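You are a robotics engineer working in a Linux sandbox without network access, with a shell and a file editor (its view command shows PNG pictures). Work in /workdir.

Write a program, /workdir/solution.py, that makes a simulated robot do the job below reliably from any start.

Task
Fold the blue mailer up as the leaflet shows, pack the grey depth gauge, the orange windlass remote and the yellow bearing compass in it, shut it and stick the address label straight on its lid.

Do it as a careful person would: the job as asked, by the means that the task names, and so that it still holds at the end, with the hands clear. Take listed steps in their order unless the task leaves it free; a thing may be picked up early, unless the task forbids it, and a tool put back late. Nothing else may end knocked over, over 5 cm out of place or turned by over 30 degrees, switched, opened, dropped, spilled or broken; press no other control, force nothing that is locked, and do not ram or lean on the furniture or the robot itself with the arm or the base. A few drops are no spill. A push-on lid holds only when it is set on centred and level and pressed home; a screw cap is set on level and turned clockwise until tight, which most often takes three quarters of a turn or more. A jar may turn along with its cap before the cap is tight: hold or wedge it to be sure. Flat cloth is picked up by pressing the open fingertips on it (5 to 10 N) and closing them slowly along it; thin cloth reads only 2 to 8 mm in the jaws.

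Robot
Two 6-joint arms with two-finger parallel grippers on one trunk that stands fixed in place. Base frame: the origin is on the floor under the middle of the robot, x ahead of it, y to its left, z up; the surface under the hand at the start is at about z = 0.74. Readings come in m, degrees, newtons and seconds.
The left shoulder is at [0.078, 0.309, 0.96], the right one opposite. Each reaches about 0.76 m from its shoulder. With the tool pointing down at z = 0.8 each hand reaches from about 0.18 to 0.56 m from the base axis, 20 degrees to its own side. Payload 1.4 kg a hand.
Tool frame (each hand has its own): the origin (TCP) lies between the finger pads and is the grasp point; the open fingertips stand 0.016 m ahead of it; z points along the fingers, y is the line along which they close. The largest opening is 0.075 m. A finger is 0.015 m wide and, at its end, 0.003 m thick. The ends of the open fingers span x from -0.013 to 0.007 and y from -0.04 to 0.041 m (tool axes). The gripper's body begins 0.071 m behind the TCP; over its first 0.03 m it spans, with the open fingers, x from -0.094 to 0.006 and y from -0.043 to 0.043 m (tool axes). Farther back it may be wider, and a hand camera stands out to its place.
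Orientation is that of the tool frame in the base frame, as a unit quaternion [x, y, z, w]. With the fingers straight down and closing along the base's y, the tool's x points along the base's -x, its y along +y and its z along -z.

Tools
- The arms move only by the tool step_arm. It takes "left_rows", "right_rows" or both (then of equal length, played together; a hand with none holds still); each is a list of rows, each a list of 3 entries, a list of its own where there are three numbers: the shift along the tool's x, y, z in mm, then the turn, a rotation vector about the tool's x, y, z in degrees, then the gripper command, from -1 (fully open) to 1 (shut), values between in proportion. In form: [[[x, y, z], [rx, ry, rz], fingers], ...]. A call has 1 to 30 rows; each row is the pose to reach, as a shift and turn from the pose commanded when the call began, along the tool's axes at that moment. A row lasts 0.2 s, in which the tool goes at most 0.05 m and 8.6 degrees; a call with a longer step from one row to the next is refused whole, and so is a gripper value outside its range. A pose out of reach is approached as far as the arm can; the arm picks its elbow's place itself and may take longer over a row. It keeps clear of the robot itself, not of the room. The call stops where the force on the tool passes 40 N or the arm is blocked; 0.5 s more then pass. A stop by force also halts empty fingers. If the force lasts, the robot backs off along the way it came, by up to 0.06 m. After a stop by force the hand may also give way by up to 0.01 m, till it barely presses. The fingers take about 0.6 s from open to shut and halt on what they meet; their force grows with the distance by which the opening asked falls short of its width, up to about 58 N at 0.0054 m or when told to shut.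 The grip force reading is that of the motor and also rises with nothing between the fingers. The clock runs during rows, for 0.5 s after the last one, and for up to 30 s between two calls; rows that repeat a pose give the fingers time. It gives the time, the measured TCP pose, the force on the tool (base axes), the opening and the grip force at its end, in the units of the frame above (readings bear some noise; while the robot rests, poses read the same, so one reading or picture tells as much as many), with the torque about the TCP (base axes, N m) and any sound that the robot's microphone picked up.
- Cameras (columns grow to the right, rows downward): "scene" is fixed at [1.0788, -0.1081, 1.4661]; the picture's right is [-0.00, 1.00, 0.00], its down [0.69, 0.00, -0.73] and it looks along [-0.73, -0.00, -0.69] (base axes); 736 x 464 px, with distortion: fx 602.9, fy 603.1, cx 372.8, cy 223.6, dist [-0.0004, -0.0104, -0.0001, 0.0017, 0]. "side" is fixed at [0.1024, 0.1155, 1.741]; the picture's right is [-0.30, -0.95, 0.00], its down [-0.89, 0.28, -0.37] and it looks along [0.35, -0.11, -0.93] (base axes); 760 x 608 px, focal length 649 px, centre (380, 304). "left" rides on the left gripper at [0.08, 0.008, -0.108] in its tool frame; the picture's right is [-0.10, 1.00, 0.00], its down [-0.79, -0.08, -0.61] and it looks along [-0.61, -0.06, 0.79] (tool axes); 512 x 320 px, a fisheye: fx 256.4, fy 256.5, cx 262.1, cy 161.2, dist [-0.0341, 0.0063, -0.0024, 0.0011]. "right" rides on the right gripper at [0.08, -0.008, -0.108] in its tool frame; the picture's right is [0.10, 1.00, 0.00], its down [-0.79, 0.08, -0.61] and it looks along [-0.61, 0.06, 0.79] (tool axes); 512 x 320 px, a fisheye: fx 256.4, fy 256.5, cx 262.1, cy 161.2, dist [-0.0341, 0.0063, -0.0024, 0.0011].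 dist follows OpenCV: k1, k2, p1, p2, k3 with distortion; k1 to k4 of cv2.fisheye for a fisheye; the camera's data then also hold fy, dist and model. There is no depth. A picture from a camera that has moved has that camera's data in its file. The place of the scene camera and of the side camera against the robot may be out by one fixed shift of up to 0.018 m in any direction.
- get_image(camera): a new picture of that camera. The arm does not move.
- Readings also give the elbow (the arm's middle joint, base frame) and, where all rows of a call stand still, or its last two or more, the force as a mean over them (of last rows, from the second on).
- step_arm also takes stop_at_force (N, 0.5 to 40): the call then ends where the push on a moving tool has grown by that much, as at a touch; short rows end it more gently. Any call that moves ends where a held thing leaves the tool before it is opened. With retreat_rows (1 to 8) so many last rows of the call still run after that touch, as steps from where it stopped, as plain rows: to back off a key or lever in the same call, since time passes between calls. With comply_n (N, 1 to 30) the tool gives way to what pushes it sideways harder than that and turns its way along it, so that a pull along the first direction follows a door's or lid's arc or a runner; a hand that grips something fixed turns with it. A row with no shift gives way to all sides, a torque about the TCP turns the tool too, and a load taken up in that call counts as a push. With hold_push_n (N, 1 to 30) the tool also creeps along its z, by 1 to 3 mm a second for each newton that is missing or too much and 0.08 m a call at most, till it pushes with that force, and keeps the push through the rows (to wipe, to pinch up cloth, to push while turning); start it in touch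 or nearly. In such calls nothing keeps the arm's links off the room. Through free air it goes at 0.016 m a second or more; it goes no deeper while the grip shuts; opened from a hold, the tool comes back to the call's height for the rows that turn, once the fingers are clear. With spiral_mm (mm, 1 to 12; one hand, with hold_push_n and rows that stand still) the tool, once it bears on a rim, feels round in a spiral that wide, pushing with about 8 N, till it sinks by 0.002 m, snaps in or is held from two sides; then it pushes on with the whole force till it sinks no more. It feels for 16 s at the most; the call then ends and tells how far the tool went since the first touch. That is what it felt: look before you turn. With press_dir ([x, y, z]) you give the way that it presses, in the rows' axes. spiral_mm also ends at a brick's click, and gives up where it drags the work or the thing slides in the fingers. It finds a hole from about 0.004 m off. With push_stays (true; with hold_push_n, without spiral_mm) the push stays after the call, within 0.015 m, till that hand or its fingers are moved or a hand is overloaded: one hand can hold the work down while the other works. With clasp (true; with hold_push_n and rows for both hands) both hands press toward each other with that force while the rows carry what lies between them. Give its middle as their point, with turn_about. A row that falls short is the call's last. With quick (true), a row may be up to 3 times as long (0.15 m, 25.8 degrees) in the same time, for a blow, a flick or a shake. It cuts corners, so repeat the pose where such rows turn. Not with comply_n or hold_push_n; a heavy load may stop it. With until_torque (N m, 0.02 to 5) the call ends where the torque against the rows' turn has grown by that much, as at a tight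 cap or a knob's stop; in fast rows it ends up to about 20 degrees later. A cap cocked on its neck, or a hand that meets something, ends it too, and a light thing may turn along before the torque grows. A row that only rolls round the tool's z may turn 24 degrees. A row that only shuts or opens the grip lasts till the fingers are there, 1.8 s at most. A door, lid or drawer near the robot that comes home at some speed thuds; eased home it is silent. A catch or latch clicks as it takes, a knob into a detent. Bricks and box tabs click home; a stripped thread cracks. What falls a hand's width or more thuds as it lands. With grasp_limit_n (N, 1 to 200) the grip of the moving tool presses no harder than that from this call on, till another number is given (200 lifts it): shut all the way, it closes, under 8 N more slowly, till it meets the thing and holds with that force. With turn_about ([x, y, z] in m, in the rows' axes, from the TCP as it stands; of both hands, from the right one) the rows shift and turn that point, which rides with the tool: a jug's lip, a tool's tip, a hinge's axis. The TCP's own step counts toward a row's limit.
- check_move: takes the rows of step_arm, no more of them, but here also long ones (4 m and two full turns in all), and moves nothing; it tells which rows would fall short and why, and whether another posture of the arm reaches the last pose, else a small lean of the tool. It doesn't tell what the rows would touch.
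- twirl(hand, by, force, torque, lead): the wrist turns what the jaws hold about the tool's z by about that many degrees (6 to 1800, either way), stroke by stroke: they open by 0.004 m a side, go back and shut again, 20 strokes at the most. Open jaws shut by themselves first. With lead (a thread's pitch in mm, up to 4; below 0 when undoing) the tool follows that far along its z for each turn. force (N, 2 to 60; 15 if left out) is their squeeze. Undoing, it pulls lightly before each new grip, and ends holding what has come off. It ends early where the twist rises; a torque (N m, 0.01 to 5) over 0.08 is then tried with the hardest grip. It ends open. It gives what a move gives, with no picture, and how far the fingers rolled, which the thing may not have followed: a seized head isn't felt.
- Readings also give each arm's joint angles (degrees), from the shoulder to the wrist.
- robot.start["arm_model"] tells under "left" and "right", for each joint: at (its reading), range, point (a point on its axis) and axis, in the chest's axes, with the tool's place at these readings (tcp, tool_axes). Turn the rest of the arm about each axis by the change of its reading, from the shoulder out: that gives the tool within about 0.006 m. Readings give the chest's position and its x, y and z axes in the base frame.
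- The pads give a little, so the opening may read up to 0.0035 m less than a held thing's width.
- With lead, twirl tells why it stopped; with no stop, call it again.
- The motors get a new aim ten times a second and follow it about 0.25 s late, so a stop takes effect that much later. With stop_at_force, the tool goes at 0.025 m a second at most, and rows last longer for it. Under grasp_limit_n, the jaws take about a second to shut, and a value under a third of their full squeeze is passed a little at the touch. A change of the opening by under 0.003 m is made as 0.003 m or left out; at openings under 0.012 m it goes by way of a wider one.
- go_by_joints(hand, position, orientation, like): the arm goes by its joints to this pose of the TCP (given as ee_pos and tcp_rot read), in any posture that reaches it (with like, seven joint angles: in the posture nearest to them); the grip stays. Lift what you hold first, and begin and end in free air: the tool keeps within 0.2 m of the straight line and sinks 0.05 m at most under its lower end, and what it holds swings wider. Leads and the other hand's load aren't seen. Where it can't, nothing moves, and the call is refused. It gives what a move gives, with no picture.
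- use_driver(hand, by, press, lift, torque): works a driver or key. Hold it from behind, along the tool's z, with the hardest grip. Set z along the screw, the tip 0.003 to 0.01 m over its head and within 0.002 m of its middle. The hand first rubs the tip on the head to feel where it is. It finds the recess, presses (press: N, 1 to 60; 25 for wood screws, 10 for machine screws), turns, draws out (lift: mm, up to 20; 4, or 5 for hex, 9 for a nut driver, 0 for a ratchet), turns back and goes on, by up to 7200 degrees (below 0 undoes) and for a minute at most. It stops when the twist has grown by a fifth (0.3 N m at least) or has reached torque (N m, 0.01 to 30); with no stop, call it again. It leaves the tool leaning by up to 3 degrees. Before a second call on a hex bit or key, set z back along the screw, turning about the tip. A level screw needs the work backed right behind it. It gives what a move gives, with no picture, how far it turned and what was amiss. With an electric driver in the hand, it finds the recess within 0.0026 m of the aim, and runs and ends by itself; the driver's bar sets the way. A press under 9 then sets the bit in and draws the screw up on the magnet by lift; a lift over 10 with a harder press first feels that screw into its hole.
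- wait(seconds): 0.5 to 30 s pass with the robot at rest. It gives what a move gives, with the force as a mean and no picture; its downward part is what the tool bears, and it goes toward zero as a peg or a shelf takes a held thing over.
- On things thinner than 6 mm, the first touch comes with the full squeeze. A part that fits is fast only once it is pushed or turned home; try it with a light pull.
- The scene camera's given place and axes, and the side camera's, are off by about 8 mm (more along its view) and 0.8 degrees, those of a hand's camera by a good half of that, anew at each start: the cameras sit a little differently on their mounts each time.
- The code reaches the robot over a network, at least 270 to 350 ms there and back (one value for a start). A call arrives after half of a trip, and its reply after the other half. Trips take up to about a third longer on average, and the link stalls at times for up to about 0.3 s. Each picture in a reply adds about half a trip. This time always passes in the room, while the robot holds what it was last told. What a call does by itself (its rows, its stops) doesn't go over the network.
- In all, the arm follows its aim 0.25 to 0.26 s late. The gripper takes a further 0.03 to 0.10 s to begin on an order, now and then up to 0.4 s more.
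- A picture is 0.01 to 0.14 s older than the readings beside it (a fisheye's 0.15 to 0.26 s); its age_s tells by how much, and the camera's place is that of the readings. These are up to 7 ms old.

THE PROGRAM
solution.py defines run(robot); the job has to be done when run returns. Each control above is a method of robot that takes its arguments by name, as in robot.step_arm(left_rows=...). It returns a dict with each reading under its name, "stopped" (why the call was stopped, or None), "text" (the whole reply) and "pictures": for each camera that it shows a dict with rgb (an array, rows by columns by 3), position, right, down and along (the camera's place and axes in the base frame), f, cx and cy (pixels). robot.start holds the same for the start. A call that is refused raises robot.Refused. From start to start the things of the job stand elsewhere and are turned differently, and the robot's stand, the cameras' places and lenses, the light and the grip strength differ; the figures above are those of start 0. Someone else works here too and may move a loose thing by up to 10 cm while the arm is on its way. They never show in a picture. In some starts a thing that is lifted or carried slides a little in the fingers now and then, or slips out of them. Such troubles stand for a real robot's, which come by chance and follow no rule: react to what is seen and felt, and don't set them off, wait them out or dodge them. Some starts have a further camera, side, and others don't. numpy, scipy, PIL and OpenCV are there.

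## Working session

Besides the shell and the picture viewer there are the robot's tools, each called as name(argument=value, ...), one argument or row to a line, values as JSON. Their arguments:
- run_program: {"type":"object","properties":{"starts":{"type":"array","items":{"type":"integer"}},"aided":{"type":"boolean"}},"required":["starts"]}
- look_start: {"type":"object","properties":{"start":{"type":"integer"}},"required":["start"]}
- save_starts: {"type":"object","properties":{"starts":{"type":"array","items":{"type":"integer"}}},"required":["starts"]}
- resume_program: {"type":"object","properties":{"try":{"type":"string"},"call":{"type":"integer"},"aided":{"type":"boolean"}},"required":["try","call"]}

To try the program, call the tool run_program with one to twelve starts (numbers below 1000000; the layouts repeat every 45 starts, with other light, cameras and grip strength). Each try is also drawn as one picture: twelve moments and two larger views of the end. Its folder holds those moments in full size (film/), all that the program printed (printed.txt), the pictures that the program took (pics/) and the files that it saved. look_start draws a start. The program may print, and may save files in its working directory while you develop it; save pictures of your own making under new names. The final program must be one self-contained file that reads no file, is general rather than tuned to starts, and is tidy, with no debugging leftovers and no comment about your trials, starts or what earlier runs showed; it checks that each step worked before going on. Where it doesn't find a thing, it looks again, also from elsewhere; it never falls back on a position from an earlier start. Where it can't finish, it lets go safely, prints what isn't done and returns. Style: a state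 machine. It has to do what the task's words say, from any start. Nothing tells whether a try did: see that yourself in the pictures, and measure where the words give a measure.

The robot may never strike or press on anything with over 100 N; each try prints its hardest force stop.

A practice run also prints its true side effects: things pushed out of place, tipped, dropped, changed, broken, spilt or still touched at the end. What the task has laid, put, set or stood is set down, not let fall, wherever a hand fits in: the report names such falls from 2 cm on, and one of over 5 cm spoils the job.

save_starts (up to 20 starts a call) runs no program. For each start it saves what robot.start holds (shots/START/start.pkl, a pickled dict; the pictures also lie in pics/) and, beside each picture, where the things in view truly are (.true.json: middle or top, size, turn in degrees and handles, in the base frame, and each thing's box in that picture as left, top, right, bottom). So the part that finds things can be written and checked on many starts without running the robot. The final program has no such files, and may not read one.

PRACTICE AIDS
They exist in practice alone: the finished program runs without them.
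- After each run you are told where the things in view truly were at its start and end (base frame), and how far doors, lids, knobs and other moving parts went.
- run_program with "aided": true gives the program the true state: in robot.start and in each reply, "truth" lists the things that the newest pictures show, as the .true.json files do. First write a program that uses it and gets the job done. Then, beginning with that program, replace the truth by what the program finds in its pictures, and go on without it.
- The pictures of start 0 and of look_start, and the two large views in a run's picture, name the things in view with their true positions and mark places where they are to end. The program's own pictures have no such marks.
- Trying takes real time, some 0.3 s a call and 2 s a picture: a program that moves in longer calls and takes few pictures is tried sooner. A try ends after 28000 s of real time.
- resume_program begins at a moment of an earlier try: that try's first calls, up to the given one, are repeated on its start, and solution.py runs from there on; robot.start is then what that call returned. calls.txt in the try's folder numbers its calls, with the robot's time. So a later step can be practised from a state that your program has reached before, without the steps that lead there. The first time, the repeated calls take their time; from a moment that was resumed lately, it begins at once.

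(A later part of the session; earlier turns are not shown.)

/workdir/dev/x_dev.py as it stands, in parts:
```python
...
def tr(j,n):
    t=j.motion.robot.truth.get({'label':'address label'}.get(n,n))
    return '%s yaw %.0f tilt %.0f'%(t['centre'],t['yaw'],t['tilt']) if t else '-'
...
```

run_program(
  starts=[14,19,3,26],
  aided=true,
)

```text
start 14: the program ran to its end; ended at 1326 s after 657 calls; force stops 1, the hardest at 40 N; side effects: none; picture: runs/062_start14/film.png
truly, at the start (base frame, m): blue mailer middle [0.394, -0.033, 0.741], turned -76.0 degrees; grey depth gauge middle [0.628, 0.269, 0.758], turned -97.0 degrees; blue mailer inside top [0.397, -0.032, 0.743], turned -76.0 degrees; orange windlass remote middle [0.538, 0.275, 0.758], turned -90.0 degrees; yellow bearing compass middle [0.454, 0.281, 0.758], turned -94.0 degrees; address label middle [0.533, -0.335, 0.815], turned -53.0 degrees; blue mailer front wall middle [0.302, -0.057, 0.741], turned to 0.0 degrees (shut 90.0, open 0.0); blue mailer right front ear middle [0.334, -0.18, 0.741], turned to -0.0 degrees (shut 90.0, open 0.0); blue mailer right outer wall middle [0.427, -0.166, 0.741], turned to 0.0 degrees (shut 90.0, open 0.0); blue mailer right wall top middle [0.436, -0.202, 0.741], turned to 0.0 degrees (shut 90.0, open 0.0); blue mailer right inner wall middle [0.445, -0.237, 0.741], turned to 0.0 degrees (shut 90.0, open 0.0); blue mailer left front ear middle [0.271, 0.067, 0.741], turned to -0.0 degrees (shut 90.0, open 0.0); blue mailer right back ear middle [0.516, -0.134, 0.741], turned to 0.0 degrees (shut 90.0, open 0.0); blue mailer back wall middle [0.486, -0.01, 0.741], turned to -0.0 degrees (shut 90.0, open 0.0); blue mailer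 left outer wall middle [0.36, 0.099, 0.741], turned to 0.0 degrees (shut 90.0, open 0.0); blue mailer left wall top middle [0.351, 0.135, 0.741], turned to 0.0 degrees (shut 90.0, open 0.0)
truly, at the end (base frame, m): blue mailer middle [0.412, -0.062, 0.742], turned -125.0 degrees; grey depth gauge middle [0.628, 0.269, 0.758], turned -97.0 degrees; blue mailer inside top [0.415, -0.064, 0.743], turned -125.0 degrees; orange windlass remote middle [0.538, 0.275, 0.758], turned -90.0 degrees; yellow bearing compass middle [0.454, 0.281, 0.758], turned -94.0 degrees; address label middle [0.533, -0.335, 0.815], turned -53.0 degrees; blue mailer left front ear middle [0.44, 0.041, 0.775], turned to 87.5 degrees (shut 90.0, open 0.0); blue mailer front wall middle [0.36, -0.026, 0.775], turned to 87.7 degrees (shut 90.0, open 0.0); blue mailer left inner wall middle [0.481, 0.038, 0.808], turned to 78.9 degrees (shut 90.0, open 0.0); blue mailer left outer wall middle [0.484, 0.043, 0.765], turned to 45.1 degrees (shut 90.0, open 0.0); blue mailer left wall top middle [0.498, 0.063, 0.792], turned to 33.5 degrees (shut 90.0, open 0.0); blue mailer left back ear middle [0.527, -0.019, 0.783], turned to 87.5 degrees (shut 90.0, open 0.0); blue mailer back wall middle [0.485, -0.112, 0.762], turned to 37.1 degrees (shut 90.0, open 0.0); blue mailer right front ear middle [0.324, -0.127, 0.775], turned to 83.5 degrees (shut 90.0, open 0.0); blue mailer right back ear middle [0.413, -0.184, 0.783], turned to 89.4 degrees (shut 90.0, open 0.0); blue mailer lid middle [0.546, -0.154, 0.818], turned to -0.1 degrees (shut 90.0, open 0.0)
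truly, parts that move: blue mailer front wall turns from 90 (shut) to 0 (open) degrees: 0 at the start, 0 to 151.4 on the way, 87.7 at the end; blue mailer right front ear turns from 90 (shut) to 0 (open) degrees: -0 at the start, -45.9 to 146.5 on the way, 83.5 at the end; blue mailer right outer wall turns from 90 (shut) to 0 (open) degrees: 0 at the start, 0 to 0.7 on the way, 0 at the end; blue mailer right wall top turns from 90 (shut) to 0 (open) degrees: 0 at the start, -0.6 to 0.5 on the way, -0.1 at the end; blue mailer right inner wall turns from 90 (shut) to 0 (open) degrees: 0 at the start, 0 to 36.4 on the way, 16.6 at the end; blue mailer left front ear turns from 90 (shut) to 0 (open) degrees: -0 at the start, -45.9 to 147.2 on the way, 87.5 at the end; blue mailer right back ear turns from 90 (shut) to 0 (open) degrees: 0 at the start, 0 to 150.1 on the way, 89.4 at the end; blue mailer back wall turns from 90 (shut) to 0 (open) degrees: -0 at the start, -0 to 92.2 on the way, 37.1 at the end
END lock the first wall 657 t1325 cpu140 fr=88 RfrE=84 Rinner=17 LfrE=88 bk=37 Louter=45 Ltop=34 Linner=79 LbkE=88
38 find the things: the orange windlass remote is not to be seen
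375 fold the front: stopped in row 1 (right hand): the force on the tool passed its limit 
612 lock the first wall: the tabs of the left wall did not click
650 lock the first wall: the mailer is not where it was
657 lock the first wall: the mailer is not where it was

start 19: the program ran to its end; ended at 194 s after 113 calls; force stops 0; side effects: none; picture: runs/062_start19/film.png
truly, at the start (base frame, m): blue mailer middle [0.254, -0.177, 0.741], turned -91.0 degrees; grey depth gauge middle [0.529, 0.148, 0.758], turned -104.0 degrees; blue mailer inside top [0.258, -0.177, 0.743], turned -91.0 degrees; orange windlass remote middle [0.441, 0.166, 0.758], turned -97.0 degrees; yellow bearing compass middle [0.358, 0.182, 0.758], turned -101.0 degrees; address label middle [0.404, -0.41, 0.815], turned -103.0 degrees; blue mailer left inner wall middle [0.259, 0.033, 0.741], turned to 0.0 degrees (shut 90.0, open 0.0); blue mailer back wall middle [0.35, -0.179, 0.741], turned to -0.0 degrees (shut 90.0, open 0.0); blue mailer left wall top middle [0.258, -0.003, 0.741], turned to 0.0 degrees (shut 90.0, open 0.0); blue mailer left outer wall middle [0.257, -0.04, 0.741], turned to 0.0 degrees (shut 90.0, open 0.0); blue mailer lid middle [0.443, -0.181, 0.741], turned to -0.0 degrees (shut 90.0, open 0.0); blue mailer right back ear middle [0.345, -0.306, 0.741], turned to 0.0 degrees (shut 90.0, open 0.0); blue mailer left back ear middle [0.351, -0.051, 0.741], turned to 0.0 degrees (shut 90.0, open 0.0); blue mailer left front ear middle [0.163, -0.047, 0.741], turned to -0.0 degrees (shut 90.0, open 0.0); blue mailer right lid wing middle [0.441, -0.298, 0.741], turned to 0.0 degrees (shut 90.0, open 0.0); blue mailer right outer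 wall middle [0.252, -0.314, 0.741], turned to 0.0 degrees (shut 90.0, open 0.0)
truly, at the end (base frame, m): blue mailer middle [0.254, -0.177, 0.741], turned -91.0 degrees; grey depth gauge middle [0.529, 0.148, 0.758], turned -104.0 degrees; blue mailer inside top [0.258, -0.177, 0.743], turned -91.0 degrees; orange windlass remote middle [0.441, 0.166, 0.758], turned -97.0 degrees; yellow bearing compass middle [0.358, 0.182, 0.758], turned -101.0 degrees; address label middle [0.404, -0.41, 0.815], turned -103.0 degrees; blue mailer right back ear middle [0.345, -0.306, 0.741], turned to 0.0 degrees (shut 90.0, open 0.0); blue mailer right wall top middle [0.251, -0.35, 0.741], turned to 0.0 degrees (shut 90.0, open 0.0); blue mailer right inner wall middle [0.25, -0.387, 0.741], turned to 0.0 degrees (shut 90.0, open 0.0); label feeder middle [0.441, -0.419, 0.777], turned -103.0 degrees; blue mailer right outer wall middle [0.252, -0.314, 0.741], turned to 0.0 degrees (shut 90.0, open 0.0); blue mailer right lid wing middle [0.441, -0.298, 0.741], turned to 0.0 degrees (shut 90.0, open 0.0); blue mailer right front ear middle [0.158, -0.302, 0.741], turned to -0.0 degrees (shut 90.0, open 0.0); blue mailer back wall middle [0.35, -0.179, 0.741], turned to -0.0 degrees (shut 90.0, open 0.0); teal crew t-shirt middle [0.522, 0.406, 0.774], its own corners (two of the hem, then the upper outer ends) [[0.488, 0.295, 0.751], [0.579, 0.401, 0.746], [0.565, 0.414, 0.758], [0.448, 0.367, 0.745]], the middle of its top edge [0.551, 0.469, 0.749], 19% lying open; white washing basket middle [0.53, 0.398, 0.77], turned 0.0 degrees
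truly, parts that move: blue mailer left inner wall turns from 90 (shut) to 0 (open) degrees: 0 at the start, 0 to 0 on the way, 0 at the end; blue mailer back wall turns from 90 (shut) to 0 (open) degrees: -0 at the start, -0 to -0 on the way, -0 at the end; blue mailer left wall top turns from 90 (shut) to 0 (open) degrees: 0 at the start, 0 to 0 on the way, 0 at the end; blue mailer left outer wall turns from 90 (shut) to 0 (open) degrees: 0 at the start, 0 to 0 on the way, 0 at the end; blue mailer lid turns from 90 (shut) to 0 (open) degrees: -0 at the start, -0 to -0 on the way, -0 at the end; blue mailer right back ear turns from 90 (shut) to 0 (open) degrees: 0 at the start, 0 to 0 on the way, 0 at the end; blue mailer left back ear turns from 90 (shut) to 0 (open) degrees: 0 at the start, 0 to 0 on the way, 0 at the end; blue mailer left front ear turns from 90 (shut) to 0 (open) degrees: -0 at the start, -0 to -0 on the way, -0 at the end
END survey 113 t193 cpu19 
31 survey: the blank has moved
62 survey: the blank has moved
78 survey: the arm fell short of a pose
113 survey: the blank has moved

start 3: the program ran to its end; ended at 1936 s after 967 calls; force stops 1, the hardest at 42 N; side effects: ml box flap is still touched; picture: runs/062_start3/film.png
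truly, at the start (base frame, m): blue mailer middle [0.36, -0.063, 0.741], turned -63.0 degrees; grey depth gauge middle [0.557, 0.264, 0.758], turned -98.0 degrees; blue mailer inside top [0.364, -0.061, 0.743], turned -63.0 degrees; orange windlass remote middle [0.467, 0.272, 0.758], turned -91.0 degrees; yellow bearing compass middle [0.382, 0.28, 0.758], turned -95.0 degrees; address label middle [0.463, -0.362, 0.815], turned -107.0 degrees; blue mailer front wall middle [0.276, -0.105, 0.741], turned to 0.0 degrees (shut 90.0, open 0.0); blue mailer right front ear middle [0.334, -0.219, 0.741], turned to -0.0 degrees (shut 90.0, open 0.0); blue mailer right outer wall middle [0.422, -0.185, 0.741], turned to 0.0 degrees (shut 90.0, open 0.0); blue mailer left front ear middle [0.22, 0.009, 0.741], turned to -0.0 degrees (shut 90.0, open 0.0); blue mailer left inner wall middle [0.267, 0.125, 0.741], turned to 0.0 degrees (shut 90.0, open 0.0); blue mailer back wall middle [0.446, -0.02, 0.741], turned to -0.0 degrees (shut 90.0, open 0.0); blue mailer left wall top middle [0.283, 0.093, 0.741], turned to 0.0 degrees (shut 90.0, open 0.0); blue mailer left back ear middle [0.387, 0.093, 0.741], turned to 0.0 degrees (shut 90.0, open 0.0); blue mailer left outer wall middle [0.299, 0.06, 0.741], turned to 0.0 degrees (shut 90.0, open 0.0); blue mailer right wall top middle [0.438, -0.218, 0.741], turned to 0.0 degrees (shut 90.0, open 0.0)
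truly, at the end (base frame, m): blue mailer middle [0.384, -0.043, 0.741], turned -82.0 degrees; grey depth gauge middle [0.386, 0.01, 0.752], turned -177.0 degrees; blue mailer inside top [0.388, -0.042, 0.743], turned -82.0 degrees; orange windlass remote middle [0.384, -0.043, 0.752], turned -172.0 degrees; yellow bearing compass middle [0.403, -0.099, 0.752], turned -83.0 degrees; address label middle [0.463, -0.362, 0.815], turned -107.0 degrees; blue mailer left lid wing middle [0.371, 0.049, 0.83], turned to 89.5 degrees (shut 90.0, open 0.0); blue mailer left wall top middle [0.37, 0.057, 0.809], turned to 75.2 degrees (shut 90.0, open 0.0); blue mailer tuck flap middle [0.327, -0.051, 0.881], turned to 55.2 degrees (shut 90.0, open 0.0); blue mailer left front ear middle [0.337, 0.052, 0.773], turned to 89.6 degrees (shut 90.0, open 0.0); blue mailer lid middle [0.4, -0.04, 0.848], turned to 48.4 degrees (shut 90.0, open 0.0); blue mailer left inner wall middle [0.371, 0.053, 0.777], turned to 104.0 degrees (shut 90.0, open 0.0); blue mailer left outer wall middle [0.37, 0.06, 0.775], turned to 89.8 degrees (shut 90.0, open 0.0); blue mailer left back ear middle [0.404, 0.061, 0.774], turned to 89.6 degrees (shut 90.0, open 0.0); blue mailer front wall middle [0.323, -0.051, 0.775], turned to 90.5 degrees (shut 90.0, open 0.0); blue mailer back wall middle [0.445, -0.034, 0.775], turned to 90.0 degrees (shut 90.0, open 0.0)
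truly, parts that move: blue mailer front wall turns from 90 (shut) to 0 (open) degrees: 0 at the start, 0 to 143.8 on the way, 90.5 at the end; blue mailer right front ear turns from 90 (shut) to 0 (open) degrees: -0 at the start, -20.6 to 146.8 on the way, 89.6 at the end; blue mailer right outer wall turns from 90 (shut) to 0 (open) degrees: 0 at the start, -0.1 to 90.4 on the way, 89.6 at the end; blue mailer left front ear turns from 90 (shut) to 0 (open) degrees: -0 at the start, -20.6 to 147 on the way, 89.6 at the end; blue mailer left inner wall turns from 90 (shut) to 0 (open) degrees: 0 at the start, 0 to 135.6 on the way, 104 at the end; blue mailer back wall turns from 90 (shut) to 0 (open) degrees: -0 at the start, -0 to 92 on the way, 90 at the end; blue mailer left wall top turns from 90 (shut) to 0 (open) degrees: 0 at the start, -0.1 to 80.4 on the way, 75.2 at the end; blue mailer left back ear turns from 90 (shut) to 0 (open) degrees: 0 at the start, 0 to 148.5 on the way, 89.6 at the end
END shut the lid 967 t1935 cpu192 Linner=104 Ltop=75 Rtop=82 Rinner=97 lid=48 tuck=55
31 survey: the blank has moved
62 survey: the blank has moved
350 fold the front: stopped in row 1 (right hand): the force on the tool passed its limit 
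952 shut the lid: the mailer is not where it was
967 shut the lid: the mailer has moved

start 26: the program ran to its end; ended at 1119 s after 548 calls; force stops 0; side effects: none; picture: runs/062_start26/film.png
truly, at the start (base frame, m): blue mailer middle [0.398, -0.037, 0.741], turned -99.0 degrees; grey depth gauge middle [0.621, 0.272, 0.758], turned -98.0 degrees; blue mailer inside top [0.402, -0.038, 0.743], turned -99.0 degrees; orange windlass remote middle [0.531, 0.28, 0.758], turned -91.0 degrees; yellow bearing compass middle [0.447, 0.287, 0.758], turned -95.0 degrees; address label middle [0.518, -0.309, 0.815], turned -107.0 degrees; blue mailer right front ear middle [0.285, -0.148, 0.741], turned to -0.0 degrees (shut 90.0, open 0.0); blue mailer front wall middle [0.304, -0.022, 0.741], turned to 0.0 degrees (shut 90.0, open 0.0); blue mailer right outer wall middle [0.376, -0.172, 0.741], turned to 0.0 degrees (shut 90.0, open 0.0); blue mailer right wall top middle [0.37, -0.209, 0.741], turned to 0.0 degrees (shut 90.0, open 0.0); blue mailer right inner wall middle [0.364, -0.244, 0.741], turned to 0.0 degrees (shut 90.0, open 0.0); blue mailer right back ear middle [0.47, -0.178, 0.741], turned to 0.0 degrees (shut 90.0, open 0.0); blue mailer back wall middle [0.492, -0.052, 0.741], turned to -0.0 degrees (shut 90.0, open 0.0); blue mailer left front ear middle [0.326, 0.104, 0.741], turned to -0.0 degrees (shut 90.0, open 0.0); blue mailer left outer wall middle [0.42, 0.098, 0.741], turned to 0.0 degrees (shut 90.0, open 0.0); blue mailer right lid wing middle [0.566, -0.183, 0.741], turned to 0.0 degrees (shut 90.0, open 0.0)
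truly, at the end (base frame, m): blue mailer middle [0.391, -0.043, 0.742], turned -103.0 degrees; grey depth gauge middle [0.621, 0.272, 0.758], turned -98.0 degrees; blue mailer inside top [0.395, -0.044, 0.743], turned -103.0 degrees; orange windlass remote middle [0.531, 0.28, 0.758], turned -91.0 degrees; yellow bearing compass middle [0.447, 0.288, 0.758], turned -95.0 degrees; address label middle [0.518, -0.309, 0.815], turned -107.0 degrees; blue mailer left inner wall middle [0.416, 0.072, 0.812], turned to 71.6 degrees (shut 90.0, open 0.0); blue mailer left wall top middle [0.423, 0.101, 0.796], turned to 35.8 degrees (shut 90.0, open 0.0); blue mailer left front ear middle [0.378, 0.063, 0.775], turned to 87.5 degrees (shut 90.0, open 0.0); blue mailer left back ear middle [0.477, 0.041, 0.784], turned to 87.6 degrees (shut 90.0, open 0.0); blue mailer left outer wall middle [0.418, 0.079, 0.767], turned to 48.9 degrees (shut 90.0, open 0.0); blue mailer front wall middle [0.329, -0.03, 0.775], turned to 86.5 degrees (shut 90.0, open 0.0); blue mailer left lid wing middle [0.566, 0.038, 0.83], turned to -1.4 degrees (shut 90.0, open 0.0); blue mailer back wall middle [0.475, -0.062, 0.765], turned to 44.1 degrees (shut 90.0, open 0.0); blue mailer lid middle [0.54, -0.076, 0.83], turned to -0.3 degrees (shut 90.0, open 0.0); blue mailer right front ear middle [0.334, -0.135, 0.775], turned to 85.8 degrees (shut 90.0, open 0.0)
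truly, parts that move: blue mailer right front ear turns from 90 (shut) to 0 (open) degrees: -0 at the start, -22.4 to 147 on the way, 85.8 at the end; blue mailer front wall turns from 90 (shut) to 0 (open) degrees: 0 at the start, 0 to 145.9 on the way, 86.5 at the end; blue mailer right outer wall turns from 90 (shut) to 0 (open) degrees: 0 at the start, 0 to 0.2 on the way, 0.2 at the end; blue mailer right wall top turns from 90 (shut) to 0 (open) degrees: 0 at the start, -0.3 to 1.4 on the way, 0.1 at the end; blue mailer right inner wall turns from 90 (shut) to 0 (open) degrees: 0 at the start, 0 to 38.4 on the way, 18.1 at the end; blue mailer right back ear turns from 90 (shut) to 0 (open) degrees: 0 at the start, 0 to 148 on the way, 88.5 at the end; blue mailer back wall turns from 90 (shut) to 0 (open) degrees: -0 at the start, -0.2 to 92.2 on the way, 44.1 at the end; blue mailer left front ear turns from 90 (shut) to 0 (open) degrees: -0 at the start, -22.4 to 146.8 on the way, 87.5 at the end
END lock the first wall 548 t1118 cpu92 RfrE=86 fr=86 Rinner=18 RbkE=96 bk=44 LfrE=88 Louter=49 Linner=72 Ltop=36 LbkE=88
37 find the things: the orange windlass remote is not to be seen
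207 lift the back: the fingers hold nothing
266 lift the back: the fingers hold nothing
540 lock the first wall: the tabs of the left wall did not click
548 lock the first wall: the mailer is not where it was
```

```bash
cd /workdir/runs; cut -c1-150 062_start3/trace.txt | grep -v '^  choose [01]' | head -150; cat ../dev/dry_all.txt | cut -c1-200
```

```text
# 0 survey t0 cpu0 | 
  SETBACK 31 the blank has moved survey/calibrate
# 31 survey t56 cpu6 | 
  SETBACK 62 the blank has moved survey/calibrate
# 62 survey t108 cpu9 | 
# 93 find the things t160 cpu15 | 
   99 look lrss q0.85 (0.362 -0.063 27)  | 
   99 sight board True 0.69 (0.471 0.272 -5) -
   99 sight label True 0.77 (0.465 -0.362 -17) [0.463, -0.362, 0.815] yaw -107 tilt 0
   99 sight gauge True 0.58 (0.555 0.265 83) [0.557, 0.264, 0.758] yaw -98 tilt 0
   99 sight remote True 0.52 (0.466 0.273 91) [0.467, 0.272, 0.758] yaw -91 tilt 0
   99 sight compass True 0.71 (0.381 0.280 0) [0.382, 0.28, 0.758] yaw -95 tilt 0
# 99 crease the flaps t173 cpu16 | 
   104 look ls q0.87 (0.362 -0.063 27)  | 
   111 held Linner=28.2 l op 63.8 lag 1.3 F [-0.  1. 17.]
   114 look ls q0.82 (0.361 -0.063 27) Linner=11? | 
   116 look lsl q0.85 (0.361 -0.061 27) Linner=12 | 
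# 116 crease the flaps t220 cpu19 | Linner=11
   122 look rs q0.84 (0.362 -0.062 27)  | 
   129 held Rinner=43.2 r op 64.8 lag 3.3 F [ 0. -1. 18.]
   132 look rs q0.87 (0.362 -0.061 27) Rinner=21? | 
   134 look rsr q0.86 (0.361 -0.062 27) Rinner=20 | 
# 134 crease the flaps t271 cpu23 | Linner=11 Rinner=21
   139 look ls q0.82 (0.362 -0.061 27)  | 
   146 held LbkE=30.4 l op 52.6 lag 2.7 F [-1.  1. 18.]
   149 look ls q0.85 (0.363 -0.063 27) LbkE=11 | 
# 149 crease the flaps t310 cpu25 | Linner=11 LbkE=11 Rinner=21
   154 look rs q0.86 (0.363 -0.064 27)  | 
   163 look ls q0.83 (0.363 -0.064 27)  | 
   177 held LbkE=148.5 l op 0.0 lag 0.8 F [0. 0. 1.] r op 40.3 lag 3.8 F [-1.  2. 18.]
   181 look ls q0.82 (0.364 -0.063 27) LbkE=90 | 
# 181 crease the flaps t370 cpu31 | Linner=11 Rinner=21
   188 look rs q0.86 (0.363 -0.063 27)  | 
   196 look rs q0.89 (0.361 -0.061 27) RbkE=6 | 
# 196 crease the flaps t403 cpu32 | Linner=11 LbkE=88 RbkE=6 Rinner=21
   199 look rs q0.83 (0.361 -0.061 27)  | 
   208 held RbkE=45.0 r op 53.3 lag 3.0 F [-1. -1. 18.]
   211 look rs q0.86 (0.359 -0.060 27) RbkE=22 | 
# 211 crease the flaps t435 cpu34 | Linner=11 LbkE=88 RbkE=23 Rinner=21
   217 look ls q0.82 (0.360 -0.061 27)  | 
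   229 look rs q0.80 (0.361 -0.060 27)  | 
   248 held RbkE=147.2 l op 40.1 lag 3.9 F [ 1. -0. 15.] r op 0.0 lag 2.7 F [ 0. -0. -1.]
   252 look rs q0.85 (0.359 -0.059 27) RbkE=88 | 
# 252 crease the flaps t502 cpu37 | Linner=11 LbkE=88 RbkE=88 Rinner=21
# 252 lift the back t502 cpu37 | Linner=11 LbkE=88 RbkE=88 Rinner=21
   257 look ls q0.82 (0.358 -0.061 27)  | 
   264 look rs q0.88 (0.360 -0.060 27)  | 
   267 grasp r 2.2
   270 held bk=47.9 l op 39.8 lag 5.1 F [ 1.  1. 15.] r op 1.9 lag 6.5 F [ 2. -0.  3.]
   274 look rs q0.81 (0.359 -0.061 27) bk=23 | 
# 274 lift the back t549 cpu42 | Linner=11 bk=22 LbkE=88 RbkE=88 Rinner=21
   279 look ls q0.74 (0.358 -0.061 27)  | 
   287 look rs q0.84 (0.359 -0.060 27)  | 
   293 grasp r 2.2
   296 held bk=76.9 l op 40.1 lag 3.8 F [ 1.  0. 14.] r op 2.2 lag 3.3 F [ 1. -1.  3.]
   300 look rs q0.80 (0.363 -0.059 28) bk=39 | 
# 300 lift the back t596 cpu45 | Linner=11 bk=37 LbkE=88 RbkE=88 Rinner=21
# 300 fold the front t596 cpu45 | Linner=11 bk=37 LbkE=88 RbkE=88 Rinner=21
   305 look rs q0.79 (0.361 -0.059 28)  | 
   313 look rs q0.79 (0.361 -0.061 28) fr=1 | 
# 313 fold the front t626 cpu46 | Linner=11 bk=36 LbkE=88 RbkE=88 Rinner=21
   317 look rs q0.77 (0.360 -0.060 28)  | 
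   326 held fr=30.4 r op 62.6 lag 1.7 F [-1. -1. 18.]
   329 look rs q0.82 (0.360 -0.061 28) fr=13 | 
# 329 fold the front t662 cpu47 | fr=12 Linner=11 bk=36 LbkE=88 RbkE=88 Rinner=21
   334 look ls q0.80 (0.361 -0.061 28)  | 
   344 look rs q0.76 (0.361 -0.059 28)  | 
  !! 350 stopped in row 1 (right hand): the force on the tool passed its limit at 42 N (the readings are from after the stop); the commanded pose is n
  SETBACK 350 stopped in row 1 (right hand): the force on the tool passed its limit at 42 N (the readings are from after the stop); the commanded pose
   359 look ls q0.82 (0.370 -0.055 30) fr=13 LfrE=-1? RfrE=-0 | 
   361 look rs q0.81 (0.369 -0.056 30) fr=13 LfrE=1? RfrE=-1 | 
   362 look rsr q0.83 (0.369 -0.056 30) fr=11 LfrE=2 RfrE=0 | 
# 362 fold the front t719 cpu55 | fr=13 Linner=11 bk=36 LbkE=88 RbkE=88 Rinner=21
   366 look ls q0.70 (0.371 -0.055 30)  | 
   374 look rs q0.74 (0.370 -0.053 30)  | 
   390 held fr=25.4 LfrE=1.3 RfrE=0.0 l op 39.8 lag 10.7 F [-0.  4. 24.] r op 0.0 lag 14.2 F [ 0. -9.  0.]
   394 look rs q0.76 (0.427 -0.015 53) fr=12 LfrE=1? RfrE=0? | RfrE -14/-0 LfrE -14/1
   396 look rsr q0.74 (0.427 -0.015 53) fr=12 LfrE=-0 RfrE=-2? | RfrE -14/-0
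   397 look rsrl q0.72 (0.427 -0.016 53) fr=12 LfrE=-0 RfrE=-0? | RfrE -14/-0
   399 look rsrlr q0.73 (0.427 -0.016 53) fr=13 LfrE=-0 RfrE=-2? | RfrE -14/-0
   401 look rsrlrl q0.74 (0.426 -0.016 53) fr=13 LfrE=1 RfrE=-1? | RfrE -14/-0
# 401 fold the front t808 cpu71 | fr=13 Linner=11 bk=34 LbkE=88 RbkE=87 Rinner=21
   408 look ls q0.71 (0.428 -0.015 53)  | RfrE -14/-0
   419 look rs q0.76 (0.427 -0.015 53)  | RfrE -14/-0
   438 held fr=143.8 LfrE=-20.6 RfrE=-20.6 l op 39.8 lag 5.3 F [ 1. -0. 22.] r op 0.0 lag 9.1 F [-2. -3.  7.]
   442 look rs q0.79 (0.433 -0.008 54) fr=87 LfrE=-12 RfrE=-10? | RfrE -14/-9 LfrE -12/-9
   444 look rsr q0.79 (0.434 -0.008 54) fr=87 LfrE=-11 RfrE=-9 | 
# 444 fold the front t888 cpu77 | fr=86 RfrE=-9 LfrE=-9 Linner=11 bk=35 LbkE=88 RbkE=87 Rinner=21
# 444 fold the ears t888 cpu77 | fr=86 RfrE=-9 LfrE=-9 Linner=11 bk=35 LbkE=88 RbkE=87 Rinner=21
   448 look ls q0.74 (0.431 -0.010 54)  | 
   456 look rs q0.76 (0.431 -0.010 54)  | 
   462 grasp r 2.4
   465 held RfrE=146.8 l op 40.1 lag 3.9 F [ 1.  0. 17.] r op 2.4 lag 3.2 F [-0. -0. -2.]
   469 look rs q0.75 (0.433 -0.009 54) RfrE=85? | RfrE 85/88
   471 look rsr q0.75 (0.433 -0.008 54) RfrE=83? | RfrE 85/88
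   473 look rsrl q0.76 (0.432 -0.009 54) RfrE=88? | RfrE 85/88
# 473 fold the ears t953 cpu84 | fr=85 RfrE=88 LfrE=-9 Linner=11 bk=35 LbkE=88 RbkE=87 Rinner=21
  choose -0.2 r [-0.107, 0.035, 105.45, -0.287] [1.7 2.  2.  1.9 2.  0.9 1.3 1.8] help -0.2 [0.05, -0.03, 10.97, 6.51] 6s
  station 0.9 (0.388 -0.062 -15) l 2s
   480 look rs q0.78 (0.433 -0.009 54)  | RfrE 85/88
   485 grasp r 2.4
   490 look rs q0.77 (0.389 -0.062 -15)  | 
  slide True (0.388 -0.062 -15) -> (0.389 -0.062 -15)
   495 look rs q0.76 (0.388 -0.060 -15)  | 
   506 look ls q0.76 (0.389 -0.060 -15)  | 
   509 grasp l 2.4
   512 held LfrE=147.0 l op 2.4 lag 5.2 F [ 1. -1. -1.] r op 40.3 lag 3.9 F [-1. -1. 18.]
   516 look ls q0.72 (0.389 -0.060 -15) LfrE=86? | LfrE 85/88
   518 look lsl q0.69 (0.390 -0.061 -15) LfrE=86 | 
# 518 fold the ears t1051 cpu97 | fr=85 RfrE=87 LfrE=88 Linner=11 bk=35 LbkE=88 RbkE=86 Rinner=21
# 518 lock the first wall t1051 cpu97 | fr=85 RfrE=87 LfrE=88 Linner=11 bk=35 LbkE=88 RbkE=86 Rinner=21
   522 look ls q0.76 (0.389 -0.061 -15)  | 
   533 look rs q0.75 (0.390 -0.061 -15)  | 
   539 grasp r 1.9
   544 look ls q0.81 (0.388 -0.061 -15)  | bk 91/35 RbkE 87/94
   548 look ls q0.75 (0.389 -0.063 -15)  | RbkE 87/94
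   558 held Louter=87.5 Ltop=13.7 Linner=40.8 l op 74.9 lag 6.3 F [-0.  2.  2.] r op 1.9 lag 1.8 F [ 1. -1.  8.]
  !! 561 stopped in row 3 (left hand): the held thing left the tool; the commanded pose is now the measured one ["left joints allow a turn about the t
  !! 562 stopped in row 7 (left hand): the held thing left the tool; the commanded pose is now the measured one ["left joints allow a turn about the t
  !! 570 None ["left joints allow a turn about the tool's z of: [140.0, -100.0]", 'heard: click, click', 'stops so far: 1, the hardest at 42 N']
   575 look lrs q0.77 (0.398 -0.066 -21)  | fr 89/85
# 575 lock the first wall t1151 cpu104 | fr=85 RfrE=87 Linner=99 bk=92 Ltop=80 RbkE=88 Rinner=21
# 575 lock the second wall t1151 cpu104 | fr=85 RfrE=87 Linner=99 bk=92 Ltop=80 RbkE=88 Rinner=21
   584 look ls q0.72 (0.398 -0.068 -21)  | 
   587 grasp l 9.1
   591 look rs q0.74 (0.396 -0.066 -21)  | 
   601 held Router=88.6 Rtop=9.5 Rinner=46.4 l op 9.1 lag 3.5 F [ 1.  0. 10.] r op 74.9 lag 4.0 F [-1.  0.  2.]
  !! 603 stopped in row 8 (right hand): the held thing left the tool; the commanded pose is now the measured one ["right joints allow a turn about the
  !! 605 stopped in row 4 (right hand): the held thing left the tool; the commanded pose is now the measured one ["right joints allow a turn about the
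  !! 615 None ["right joints allow a turn about the tool's z of: [70.0, -180.0]", 'heard: click, click', 'stops so far: 1, the hardest at 42 N']
  !! 616 stopped in row 3 (right hand): the held thing left the tool; the commanded pose is now the measured one ["right joints allow a turn about the
   621 look lrs q0.77 (0.402 -0.071 -20)  | 
# 621 lock the second wall t1237 cpu109 | fr=88 Linner=101 Ltop=79 Rtop=83 Rinner=97
# 621 fetch an item t1237 cpu109 | fr=88 Linner=101 Ltop=79 Rtop=83 Rinner=97
   626 sight gauge True 0.96 (0.556 0.267 81) [0.557, 0.264, 0.758] yaw -98 tilt 0
   632 sight gauge True 0.73 (0.557 0.267 82) [0.557, 0.264, 0.758] yaw -98 tilt 0
   635 grasp l 51.8
# 636 lay the item t1270 cpu111 | fr=88 Linner=101 Ltop=79 Rtop=83 Rinner=97
   642 look ls q0.77 (0.403 -0.071 -21)  | 
   649 sight gauge True 0.99 (0.429 -0.030 -23) [0.428, -0.03, 0.752] yaw 156 tilt 0
# 649 fetch an item t1291 cpu112 | Linner=101 Ltop=79 Rtop=83 Rinner=97
   651 sight remote True 0.62 (0.467 0.274 89) [0.467, 0.272, 0.758] yaw -91 tilt 0
   657 sight remote True 0.42 (0.465 0.276 89) [0.467, 0.272, 0.758] yaw -91 tilt 0
   662 grasp l 41.5
# 663 lay the item t1316 cpu113 | Linner=101 Ltop=79 Rtop=83 Rinner=97
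   670 look ls q0.76 (0.401 -0.071 -21)  | 
   677 sight remote True 0.65 (0.404 -0.075 -22) [0.4, -0.074, 0.752] yaw 159 tilt 0
# 677 fetch an item t1339 cpu114 | Linner=101 Ltop=79 Rtop=83 Rinner=97
   679 sight compass True 0.76 (0.382 0.281 0) [0.382, 0.28, 0.758] yaw -95 tilt 0
   683 sight compass True 0.48 (0.379 0.280 0) [0.382, 0.28, 0.758] yaw -95 tilt 0
6 crease the flaps calls 69 slides 0 cpu 24 ['58 crease the flaps: there is no room for the hands', '61 crease the flaps: there is no room for the hands', '63 crease the flaps: there is no room for th
7 done calls 360 slides 2 cpu 98 []
8 done calls 364 slides 3 cpu 85 []
9 done calls 364 slides 3 cpu 102 []
10 done calls 360 slides 2 cpu 100 []
11 fetch an item calls 261 slides 5 cpu 100 ['220 fetch an item: there is no room for the hands', '232 fetch an item: there is no room for the hands', '243 fetch an item: there is no room for the hand
12 done calls 368 slides 3 cpu 97 []
13 done calls 395 slides 5 cpu 112 ['224 fetch an item: there is no room for the hands']
14 done calls 360 slides 2 cpu 94 []
15 done calls 367 slides 5 cpu 109 []
16 done calls 381 slides 5 cpu 127 []
17 done calls 393 slides 4 cpu 124 ['217 fetch an item: there is no room for the hands', '221 fetch an item: there is no room for the hands', '226 fetch an item: there is no room for the hands', '230 
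18 done calls 386 slides 6 cpu 142 []
19 done calls 391 slides 6 cpu 150 ['207 lock the second wall: no free way for the right hand']
20 done calls 374 slides 4 cpu 114 []
21 done calls 363 slides 5 cpu 115 []
22 done calls 365 slides 5 cpu 100 []
23 done calls 375 slides 5 cpu 114 []
24 fold the ears calls 204 slides 8 cpu 132 ['161 fold the ears: there is no room for the hands', '170 fold the ears: there is no room for the hands', '178 fold the ears: there is no room for the hand
25 fold the ears calls 201 slides 8 cpu 129 ['160 fold the ears: there is no room for the hands', '168 fold the ears: there is no room for the hands', '176 fold the ears: there is no room for the hand
26 done calls 365 slides 3 cpu 111 []
27 fold the ears calls 197 slides 7 cpu 127 ['153 fold the ears: there is no room for the hands', '162 fold the ears: there is no room for the hands', '171 fold the ears: there is no room for the hand
28 done calls 374 slides 4 cpu 103 []
29 done calls 354 slides 2 cpu 82 []
30 done calls 366 slides 2 cpu 106 ['188 lock the second wall: no free way for the right hand']
31 done calls 395 slides 6 cpu 123 []
32 done calls 369 slides 3 cpu 109 []
33 fetch an item calls 282 slides 6 cpu 96 ['218 fetch an item: there is no room for the hands', '229 fetch an item: there is no room for the hands', '233 fetch an item: there is no room for the hands
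34 fold the ears calls 197 slides 7 cpu 127 ['155 fold the ears: there is no room for the hands', '164 fold the ears: there is no room for the hands', '172 fold the ears: there is no room for the hand
35 done calls 376 slides 5 cpu 113 []
36 done calls 390 slides 4 cpu 129 ['147 fold the ears: there is no room for the hands', '195 lock the second wall: no free way for the right hand', '232 fetch an item: there is no room for the hands'
37 done calls 358 slides 2 cpu 96 []
38 done calls 361 slides 3 cpu 109 []
39 fold the ears calls 202 slides 8 cpu 128 ['159 fold the ears: there is no room for the hands', '168 fold the ears: there is no room for the hands', '177 fold the ears: there is no room for the hand
40 done calls 377 slides 5 cpu 100 []
41 fold the ears calls 195 slides 7 cpu 126 ['152 fold the ears: there is no room for the hands', '161 fold the ears: there is no room for the hands', '170 fold the ears: there is no room for the hand
42 done calls 374 slides 4 cpu 128 []
43 done calls 379 slides 4 cpu 86 []
44 done calls 364 slides 2 cpu 84 []
```

```bash
cd /workdir/runs; cat > ../dev/tr.sh <<'EOF'
#!/bin/bash
# tr.sh run start from to : compact trace
awk -v a=${3:-0} -v b=${4:-99999} '{n=($1=="#"||$1=="!!"||$1=="SETBACK")?$2:$1; if(n~/^[0-9]+$/)c=n+0; if(c>=a&&c<=b)print}' /workdir/runs/$1*_start$2/trace.txt | sed 's/; the commanded pose is now.*//; s/\["[a-z]* joints allow[^]]*\]", *//; s/ (the readings are from after the stop)//; s/stopped in //; s/  */ /g' | cut -c1-${W:-160}
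EOF
chmod +x ../dev/tr.sh; ../dev/tr.sh 062 3 684 | grep -v 'look.*| $'
```

```text
 686 grasp l 55.0
# 687 lay the item t1356 cpu116 | Linner=101 Ltop=79 Rtop=83 Rinner=97
 700 sight compass True 0.71 (0.392 -0.131 -38) [0.391, -0.13, 0.752] yaw -111 tilt 0
# 700 fetch an item t1378 cpu117 | Linner=101 Ltop=79 Rtop=83 Rinner=97
# 700 fold the lid flaps t1378 cpu117 | Linner=101 Ltop=79 Rtop=83 Rinner=97
 choose 0.8 r [0.205, 0.042, 32.895, 0.526] help 0.8 [0.05, 0.02, -46.0, -0.9] 4s
 709 grasp l 2.9
 717 grasp r 2.2
 720 held Rwing=109.9 l op 2.9 lag 5.9 F [ 0. -1. 9.] r op 1.9 lag 2.3 F [ 0. -1. 0.]
# 726 fold the lid flaps t1435 cpu124 | Linner=101 Ltop=79 Rtop=82 Rinner=97 Rwing=64
 choose 0.9 r [0.193, 0.04, 38.786, 9.873, -0.958] help 0.9 [-0.04, 0.02, -15.09, -0.47] 2s
 736 grasp l 8.9
 746 held Rwing=153.3 l op 8.9 lag 3.0 F [-1. 1. 10.] r op 20.4 lag 1.8 F [-2. -2. -0.]
# 752 fold the lid flaps t1496 cpu128 | Linner=102 Ltop=77 Rtop=82 Rinner=97
 choose -0.5 l [0.15, 0.027, -39.01, -0.141] [-0.5 2. 2. 1.9 2. 0.9 -0.5 1.1] 1s
 station 1.6 (0.370 -0.000 -0) l 1s
 choose 1.1 l [-0.04, 0.022, -16.115, -0.402] 2s
 760 grasp l 9.1
 slide True (0.370 -0.000 -0) -> (0.369 0.002 -0)
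 choose 0.9 l [0.191, 0.042, -37.398, -0.103] help 0.9 [-0.06, 0.02, -32.46, 0.91] 4s
 777 grasp r 2.9
 786 grasp l 2.2
 789 held Lwing=110.5 l op 2.2 lag 6.1 F [ 1. 2. -1.] r op 2.9 lag 3.7 F [-0. -2. 14.]
# 797 fold the lid flaps t1591 cpu141 | Linner=104 Ltop=76 Rtop=82 Lwing=65 Rinner=97
 choose 1.6 l [0.187, 0.04, -35.091, 3.371, 0.156] help 1.9 [-0.05, 0.03, -0.01, 0.31] 3s
 807 grasp r 2.4
 817 held Lwing=153.1 l op 20.2 lag 1.9 F [-1. 2. -1.] r op 2.4 lag 3.7 F [-0. -1. 10.]
 823 look lsl q0.82 (0.364 0.002 -1) Lwing=93 | Lwing 93/90
# 823 fold the lid flaps t1650 cpu147 | Linner=104 Ltop=76 Rtop=82 Rinner=97
 choose 0.9 r [-0.01, 0.042, -33.822, 0.127] help 0.9 [0.05, 0.02, -46.0, -0.33] 31s
 830 look ls q0.78 (0.363 0.002 -1) | Lwing 93/90
 833 grasp l 2.9
 838 look rs q0.80 (0.362 0.003 -0) | tuck 3/-0
 844 grasp r 2.2
 847 held tuck=78.4 l op 2.9 lag 3.8 F [ 0. 2. 11.] r op 1.9 lag 2.9 F [-1. -0. 1.]
# 851 fold the lid flaps t1739 cpu179 | Linner=104 Ltop=76 Rtop=82 Rinner=97 tuck=45
# 851 shut the lid t1739 cpu179 | Linner=104 Ltop=76 Rtop=82 Rinner=97 tuck=45
 choose 1.0 l [0.001, 11.764, 31.999, -10.828, -1.0] help 1.0 [-0.01, -71.14, 8.05, 16.27] 3s
 867 look lrs q0.78 (0.362 0.002 -0) | tuck 58/62
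 899 held lid=86.3 tuck=52.7 r op 0.0 lag 11.3 F [ 2. -6. 21.]
 903 look ls q0.67 (0.357 0.016 2) lid=73 | lid 73/76 tuck 90/54
# 903 shut the lid t1826 cpu183 | Linner=104 Ltop=76 Rtop=82 Rinner=97 lid=76 tuck=54
 choose 0.9 l [-0.001, -0.018, 25.059, -0.588, -1.0] help 1.2 [-0.01, -72.55, 7.73, 17.73] 2s
 909 look ls q0.47 (0.357 0.014 2) | lid 64/54 tuck 90/54
 920 look lrs q0.65 (0.374 0.014 2) | Lwing 92/90 lid 52/44 tuck 95/60
 946 held lid=69.1 tuck=42.3 r op 0.0 lag 5.2 F [ 5. -6. 22.]
 950 look ls q0.40 (0.374 0.015 2) lid=90? | Lwing 92/90 lid 90/54 tuck 90/50
 SETBACK 952 the mailer is not where it was shut_lid/verify/measure/look/look
 959 look rs q0.79 (0.407 0.034 -15) lid=43 | Lwing 92/90 tuck 90/54
 961 look ls q0.84 (0.406 0.032 -15) lid=43 | Lwing 92/90 tuck 90/54
# 961 shut the lid t1920 cpu189 | Linner=104 Ltop=75 Rtop=82 Rinner=97 lid=44 tuck=54
 choose 0.9 l [0.001, -0.546, 51.559, -1.87, -0.604] help 1.6 [-0.01, -56.43, 2.09, 26.7] 2s
 967 look ls q0.69 (0.383 -0.043 8) | Lwing 92/90 tuck 90/55
 SETBACK 967 the mailer has moved shut_lid/arrive
```

View /workdir/runs/062_start3/film.png

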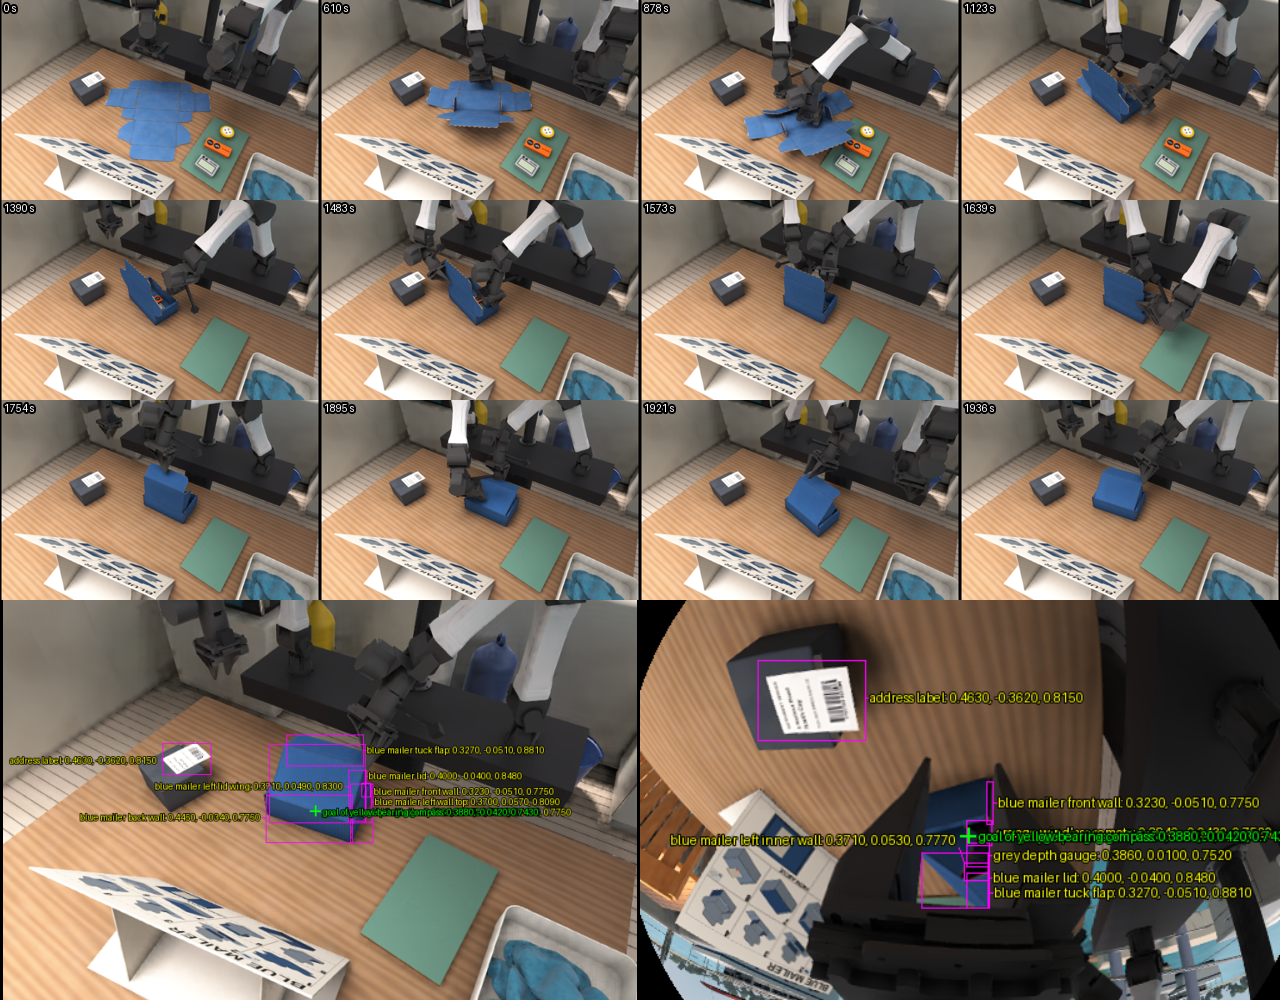

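```bash
cd /workdir/dev; ./tr.sh 062 14 | grep -v 'look.*| $\|^ choose [01]' | sed 's/^\(# [0-9]* [a-z ]*\) t[0-9]* cpu[0-9]*.*/\1/' | head -100
```

```text
# 0 survey
# 32 find the things
 38 sight board True 0.62 (0.533 0.272 -4) -
 38 sight label True 0.66 (0.522 -0.337 37) [0.533, -0.335, 0.815] yaw -53 tilt 0
 38 sight gauge True 0.61 (0.617 0.267 83) [0.628, 0.269, 0.758] yaw -97 tilt 0
 38 sight remote False 0.36 [0.538, 0.275, 0.758] yaw -90 tilt 0
 SETBACK 38 the orange windlass remote is not to be seen find_things
# 45 find the things
 51 sight board True 0.73 (0.533 0.271 -4) -
 51 sight label True 0.61 (0.522 -0.338 37) [0.533, -0.335, 0.815] yaw -53 tilt 0
 51 sight gauge True 0.78 (0.617 0.267 83) [0.628, 0.269, 0.758] yaw -97 tilt 0
 51 sight remote True 0.42 (0.528 0.271 93) [0.538, 0.275, 0.758] yaw -90 tilt 0
 51 sight compass True 0.56 (0.443 0.277 0) [0.454, 0.281, 0.758] yaw -94 tilt 0
# 51 crease the flaps
 67 held Linner=37.8 l op 60.8 lag 2.0 F [ 0. 1. 18.]
# 72 crease the flaps
 83 held Rinner=36.4 r op 60.4 lag 1.6 F [-1. -1. 18.]
# 86 crease the flaps
 100 held LbkE=31.2 l op 52.8 lag 3.0 F [-2. 1. 17.]
# 103 crease the flaps
 135 held LbkE=146.4 l op 0.0 lag 2.0 F [-0. 0. -0.] r op 39.9 lag 2.7 F [ 0. 0. 16.]
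# 139 crease the flaps
# 154 crease the flaps
 165 held RbkE=45.7 r op 42.9 lag 4.9 F [-0. -0. 18.]
# 168 crease the flaps
 203 held RbkE=150.1 l op 39.9 lag 2.5 F [-1. -1. 14.] r op 0.0 lag 2.1 F [ 1. -1. 1.]
# 207 crease the flaps
# 207 lift the back
 225 grasp r 1.9
 228 held bk=55.3 l op 39.9 lag 7.1 F [-2. 0. 16.] r op 1.9 lag 3.3 F [3. 1. 1.]
# 232 lift the back
 249 grasp r 1.9
 252 held bk=76.3 l op 39.9 lag 6.6 F [-1. -0. 15.] r op 1.9 lag 2.5 F [-0. 0. 6.]
# 256 lift the back
# 256 fold the front
# 272 fold the front
# 289 fold the front
 301 held fr=35.5 r op 63.8 lag 1.8 F [-1. -0. 18.]
# 304 fold the front
 340 held fr=30.7 LfrE=-0.2 RfrE=0.0 l op 39.9 lag 7.8 F [ 1. 2. 21.] r op 0.0 lag 26.2 F [-2. -9. 2.]
 344 look rs q0.75 (0.447 -0.011 36) fr=23 LfrE=-0 RfrE=-1? | RfrE -14/-0
# 346 fold the front
 !! 375 row 1 (right hand): the force on the tool passed its limit at 40 N
 SETBACK 375 row 1 (right hand): the force on the tool passed its limit at 40 N
# 389 fold the front
 423 held fr=71.9 LfrE=0.1 RfrE=-0.0 l op 39.9 lag 6.2 F [ 1. -0. 19.] r op 0.0 lag 23.8 F [-2. -3. -2.]
 427 look rs q0.76 (0.486 0.011 50) fr=41 LfrE=-1 RfrE=-1? | RfrE -14/-0
# 429 fold the front
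 460 held fr=151.4 LfrE=-45.9 RfrE=-45.9 l op 39.9 lag 5.3 F [-1. 2. 20.] r op 0.0 lag 6.7 F [-5. -5. 10.]
 464 look rs q0.75 (0.488 0.011 50) fr=91 LfrE=-14? RfrE=-24 | LfrE -14/-24
 466 look rsr q0.76 (0.488 0.012 50) fr=91 LfrE=-24? RfrE=-24 | LfrE -14/-24
# 468 fold the front
# 468 fold the ears
 station 0.9 (0.373 -0.095 8) r 2s
 479 grasp r 2.3
 slide True (0.373 -0.095 8) -> (0.378 -0.093 7)
 503 grasp r 2.3
 507 held RfrE=146.5 l op 39.9 lag 6.8 F [ 1. -0. 14.] r op 2.3 lag 1.7 F [ 1. -0. -1.]
 511 look rs q0.75 (0.375 -0.094 7) RfrE=85? | RfrE 85/87
# 513 fold the ears
 choose -0.4 r [-0.108, 0.037, 109.885, -0.982] [1.5 2. 2. 1.9 2. 0.9 0.9 1.9] help -0.4 [-0.05, -0.07, 180.0, 25.65] 6s
 station 0.9 (0.389 -0.051 -26) l 2s
 520 grasp r 2.3
 slide True (0.389 -0.051 -26) -> (0.394 -0.055 -27)
 545 grasp l 2.3
 549 held LfrE=147.2 l op 2.3 lag 1.5 F [ 1. 0. -1.] r op 40.3 lag 2.8 F [ 0. 1. 17.]
 553 look ls q0.71 (0.395 -0.052 -27) LfrE=85? | LfrE 85/88
# 555 fold the ears
# 555 lock the first wall
 575 grasp r 1.9
 580 look ls q0.74 (0.394 -0.052 -27) | RbkE 89/95 bk 92/34
 583 look ls q0.72 (0.394 -0.053 -27) | RbkE 89/95
 593 held Louter=85.6 Ltop=12.3 Linner=42.7 l op 74.9 lag 8.3 F [-0. 2. 1.] r op 1.9 lag 3.1 F [1. 1. 8.]
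 SETBACK 612 the tabs of the left wall did not click lock_first_wall/roll_in
 621 look ls q0.36 (0.405 -0.058 -34) Louter=49 Ltop=36? Linner=72? | RfrE 88/84 RbkE 89/95 bk 91/43 Linner 102/75
 623 look ls q0.36 (0.405 -0.060 -34) Louter=48 Ltop=25? Linner=83? | RfrE 88/84 RbkE 89/95 bk 91/43 Linner 102/75
 626 look lsl q0.39 (0.405 -0.059 -34) Louter=49 Ltop=16? Linner=92? | RfrE 88/84 RbkE 89/95 bk 91/43 Linner 102/75
 629 look lslr q0.48 (0.404 -0.060 -34) Louter=49 Ltop=15? Linner=92? | RfrE 87/84 RbkE 89/95 bk 91/43 Linner 102/75
 631 look lslrl q0.48 (0.404 -0.060 -34) Louter=50 Ltop=6? Linner=101? | RfrE 87/84 RbkE 89/95 bk 91/43 Linner 102/75
 634 look lslrlr q0.48 (0.405 -0.059 -34) Louter=49 Ltop=43? Linner=63? | RfrE 86/84 RbkE 89/95 bk 92/43 Linner 102/75
# 634 lock the first wall
 641 look rs q0.36 (0.405 -0.057 -34) | RfrE 86/84 bk 91/43 Linner 102/75
 SETBACK 650 the mailer is not where it was lock_first_wall/begin/arrive/look/look
 SETBACK 657 the mailer is not where it was recover/look/look
```

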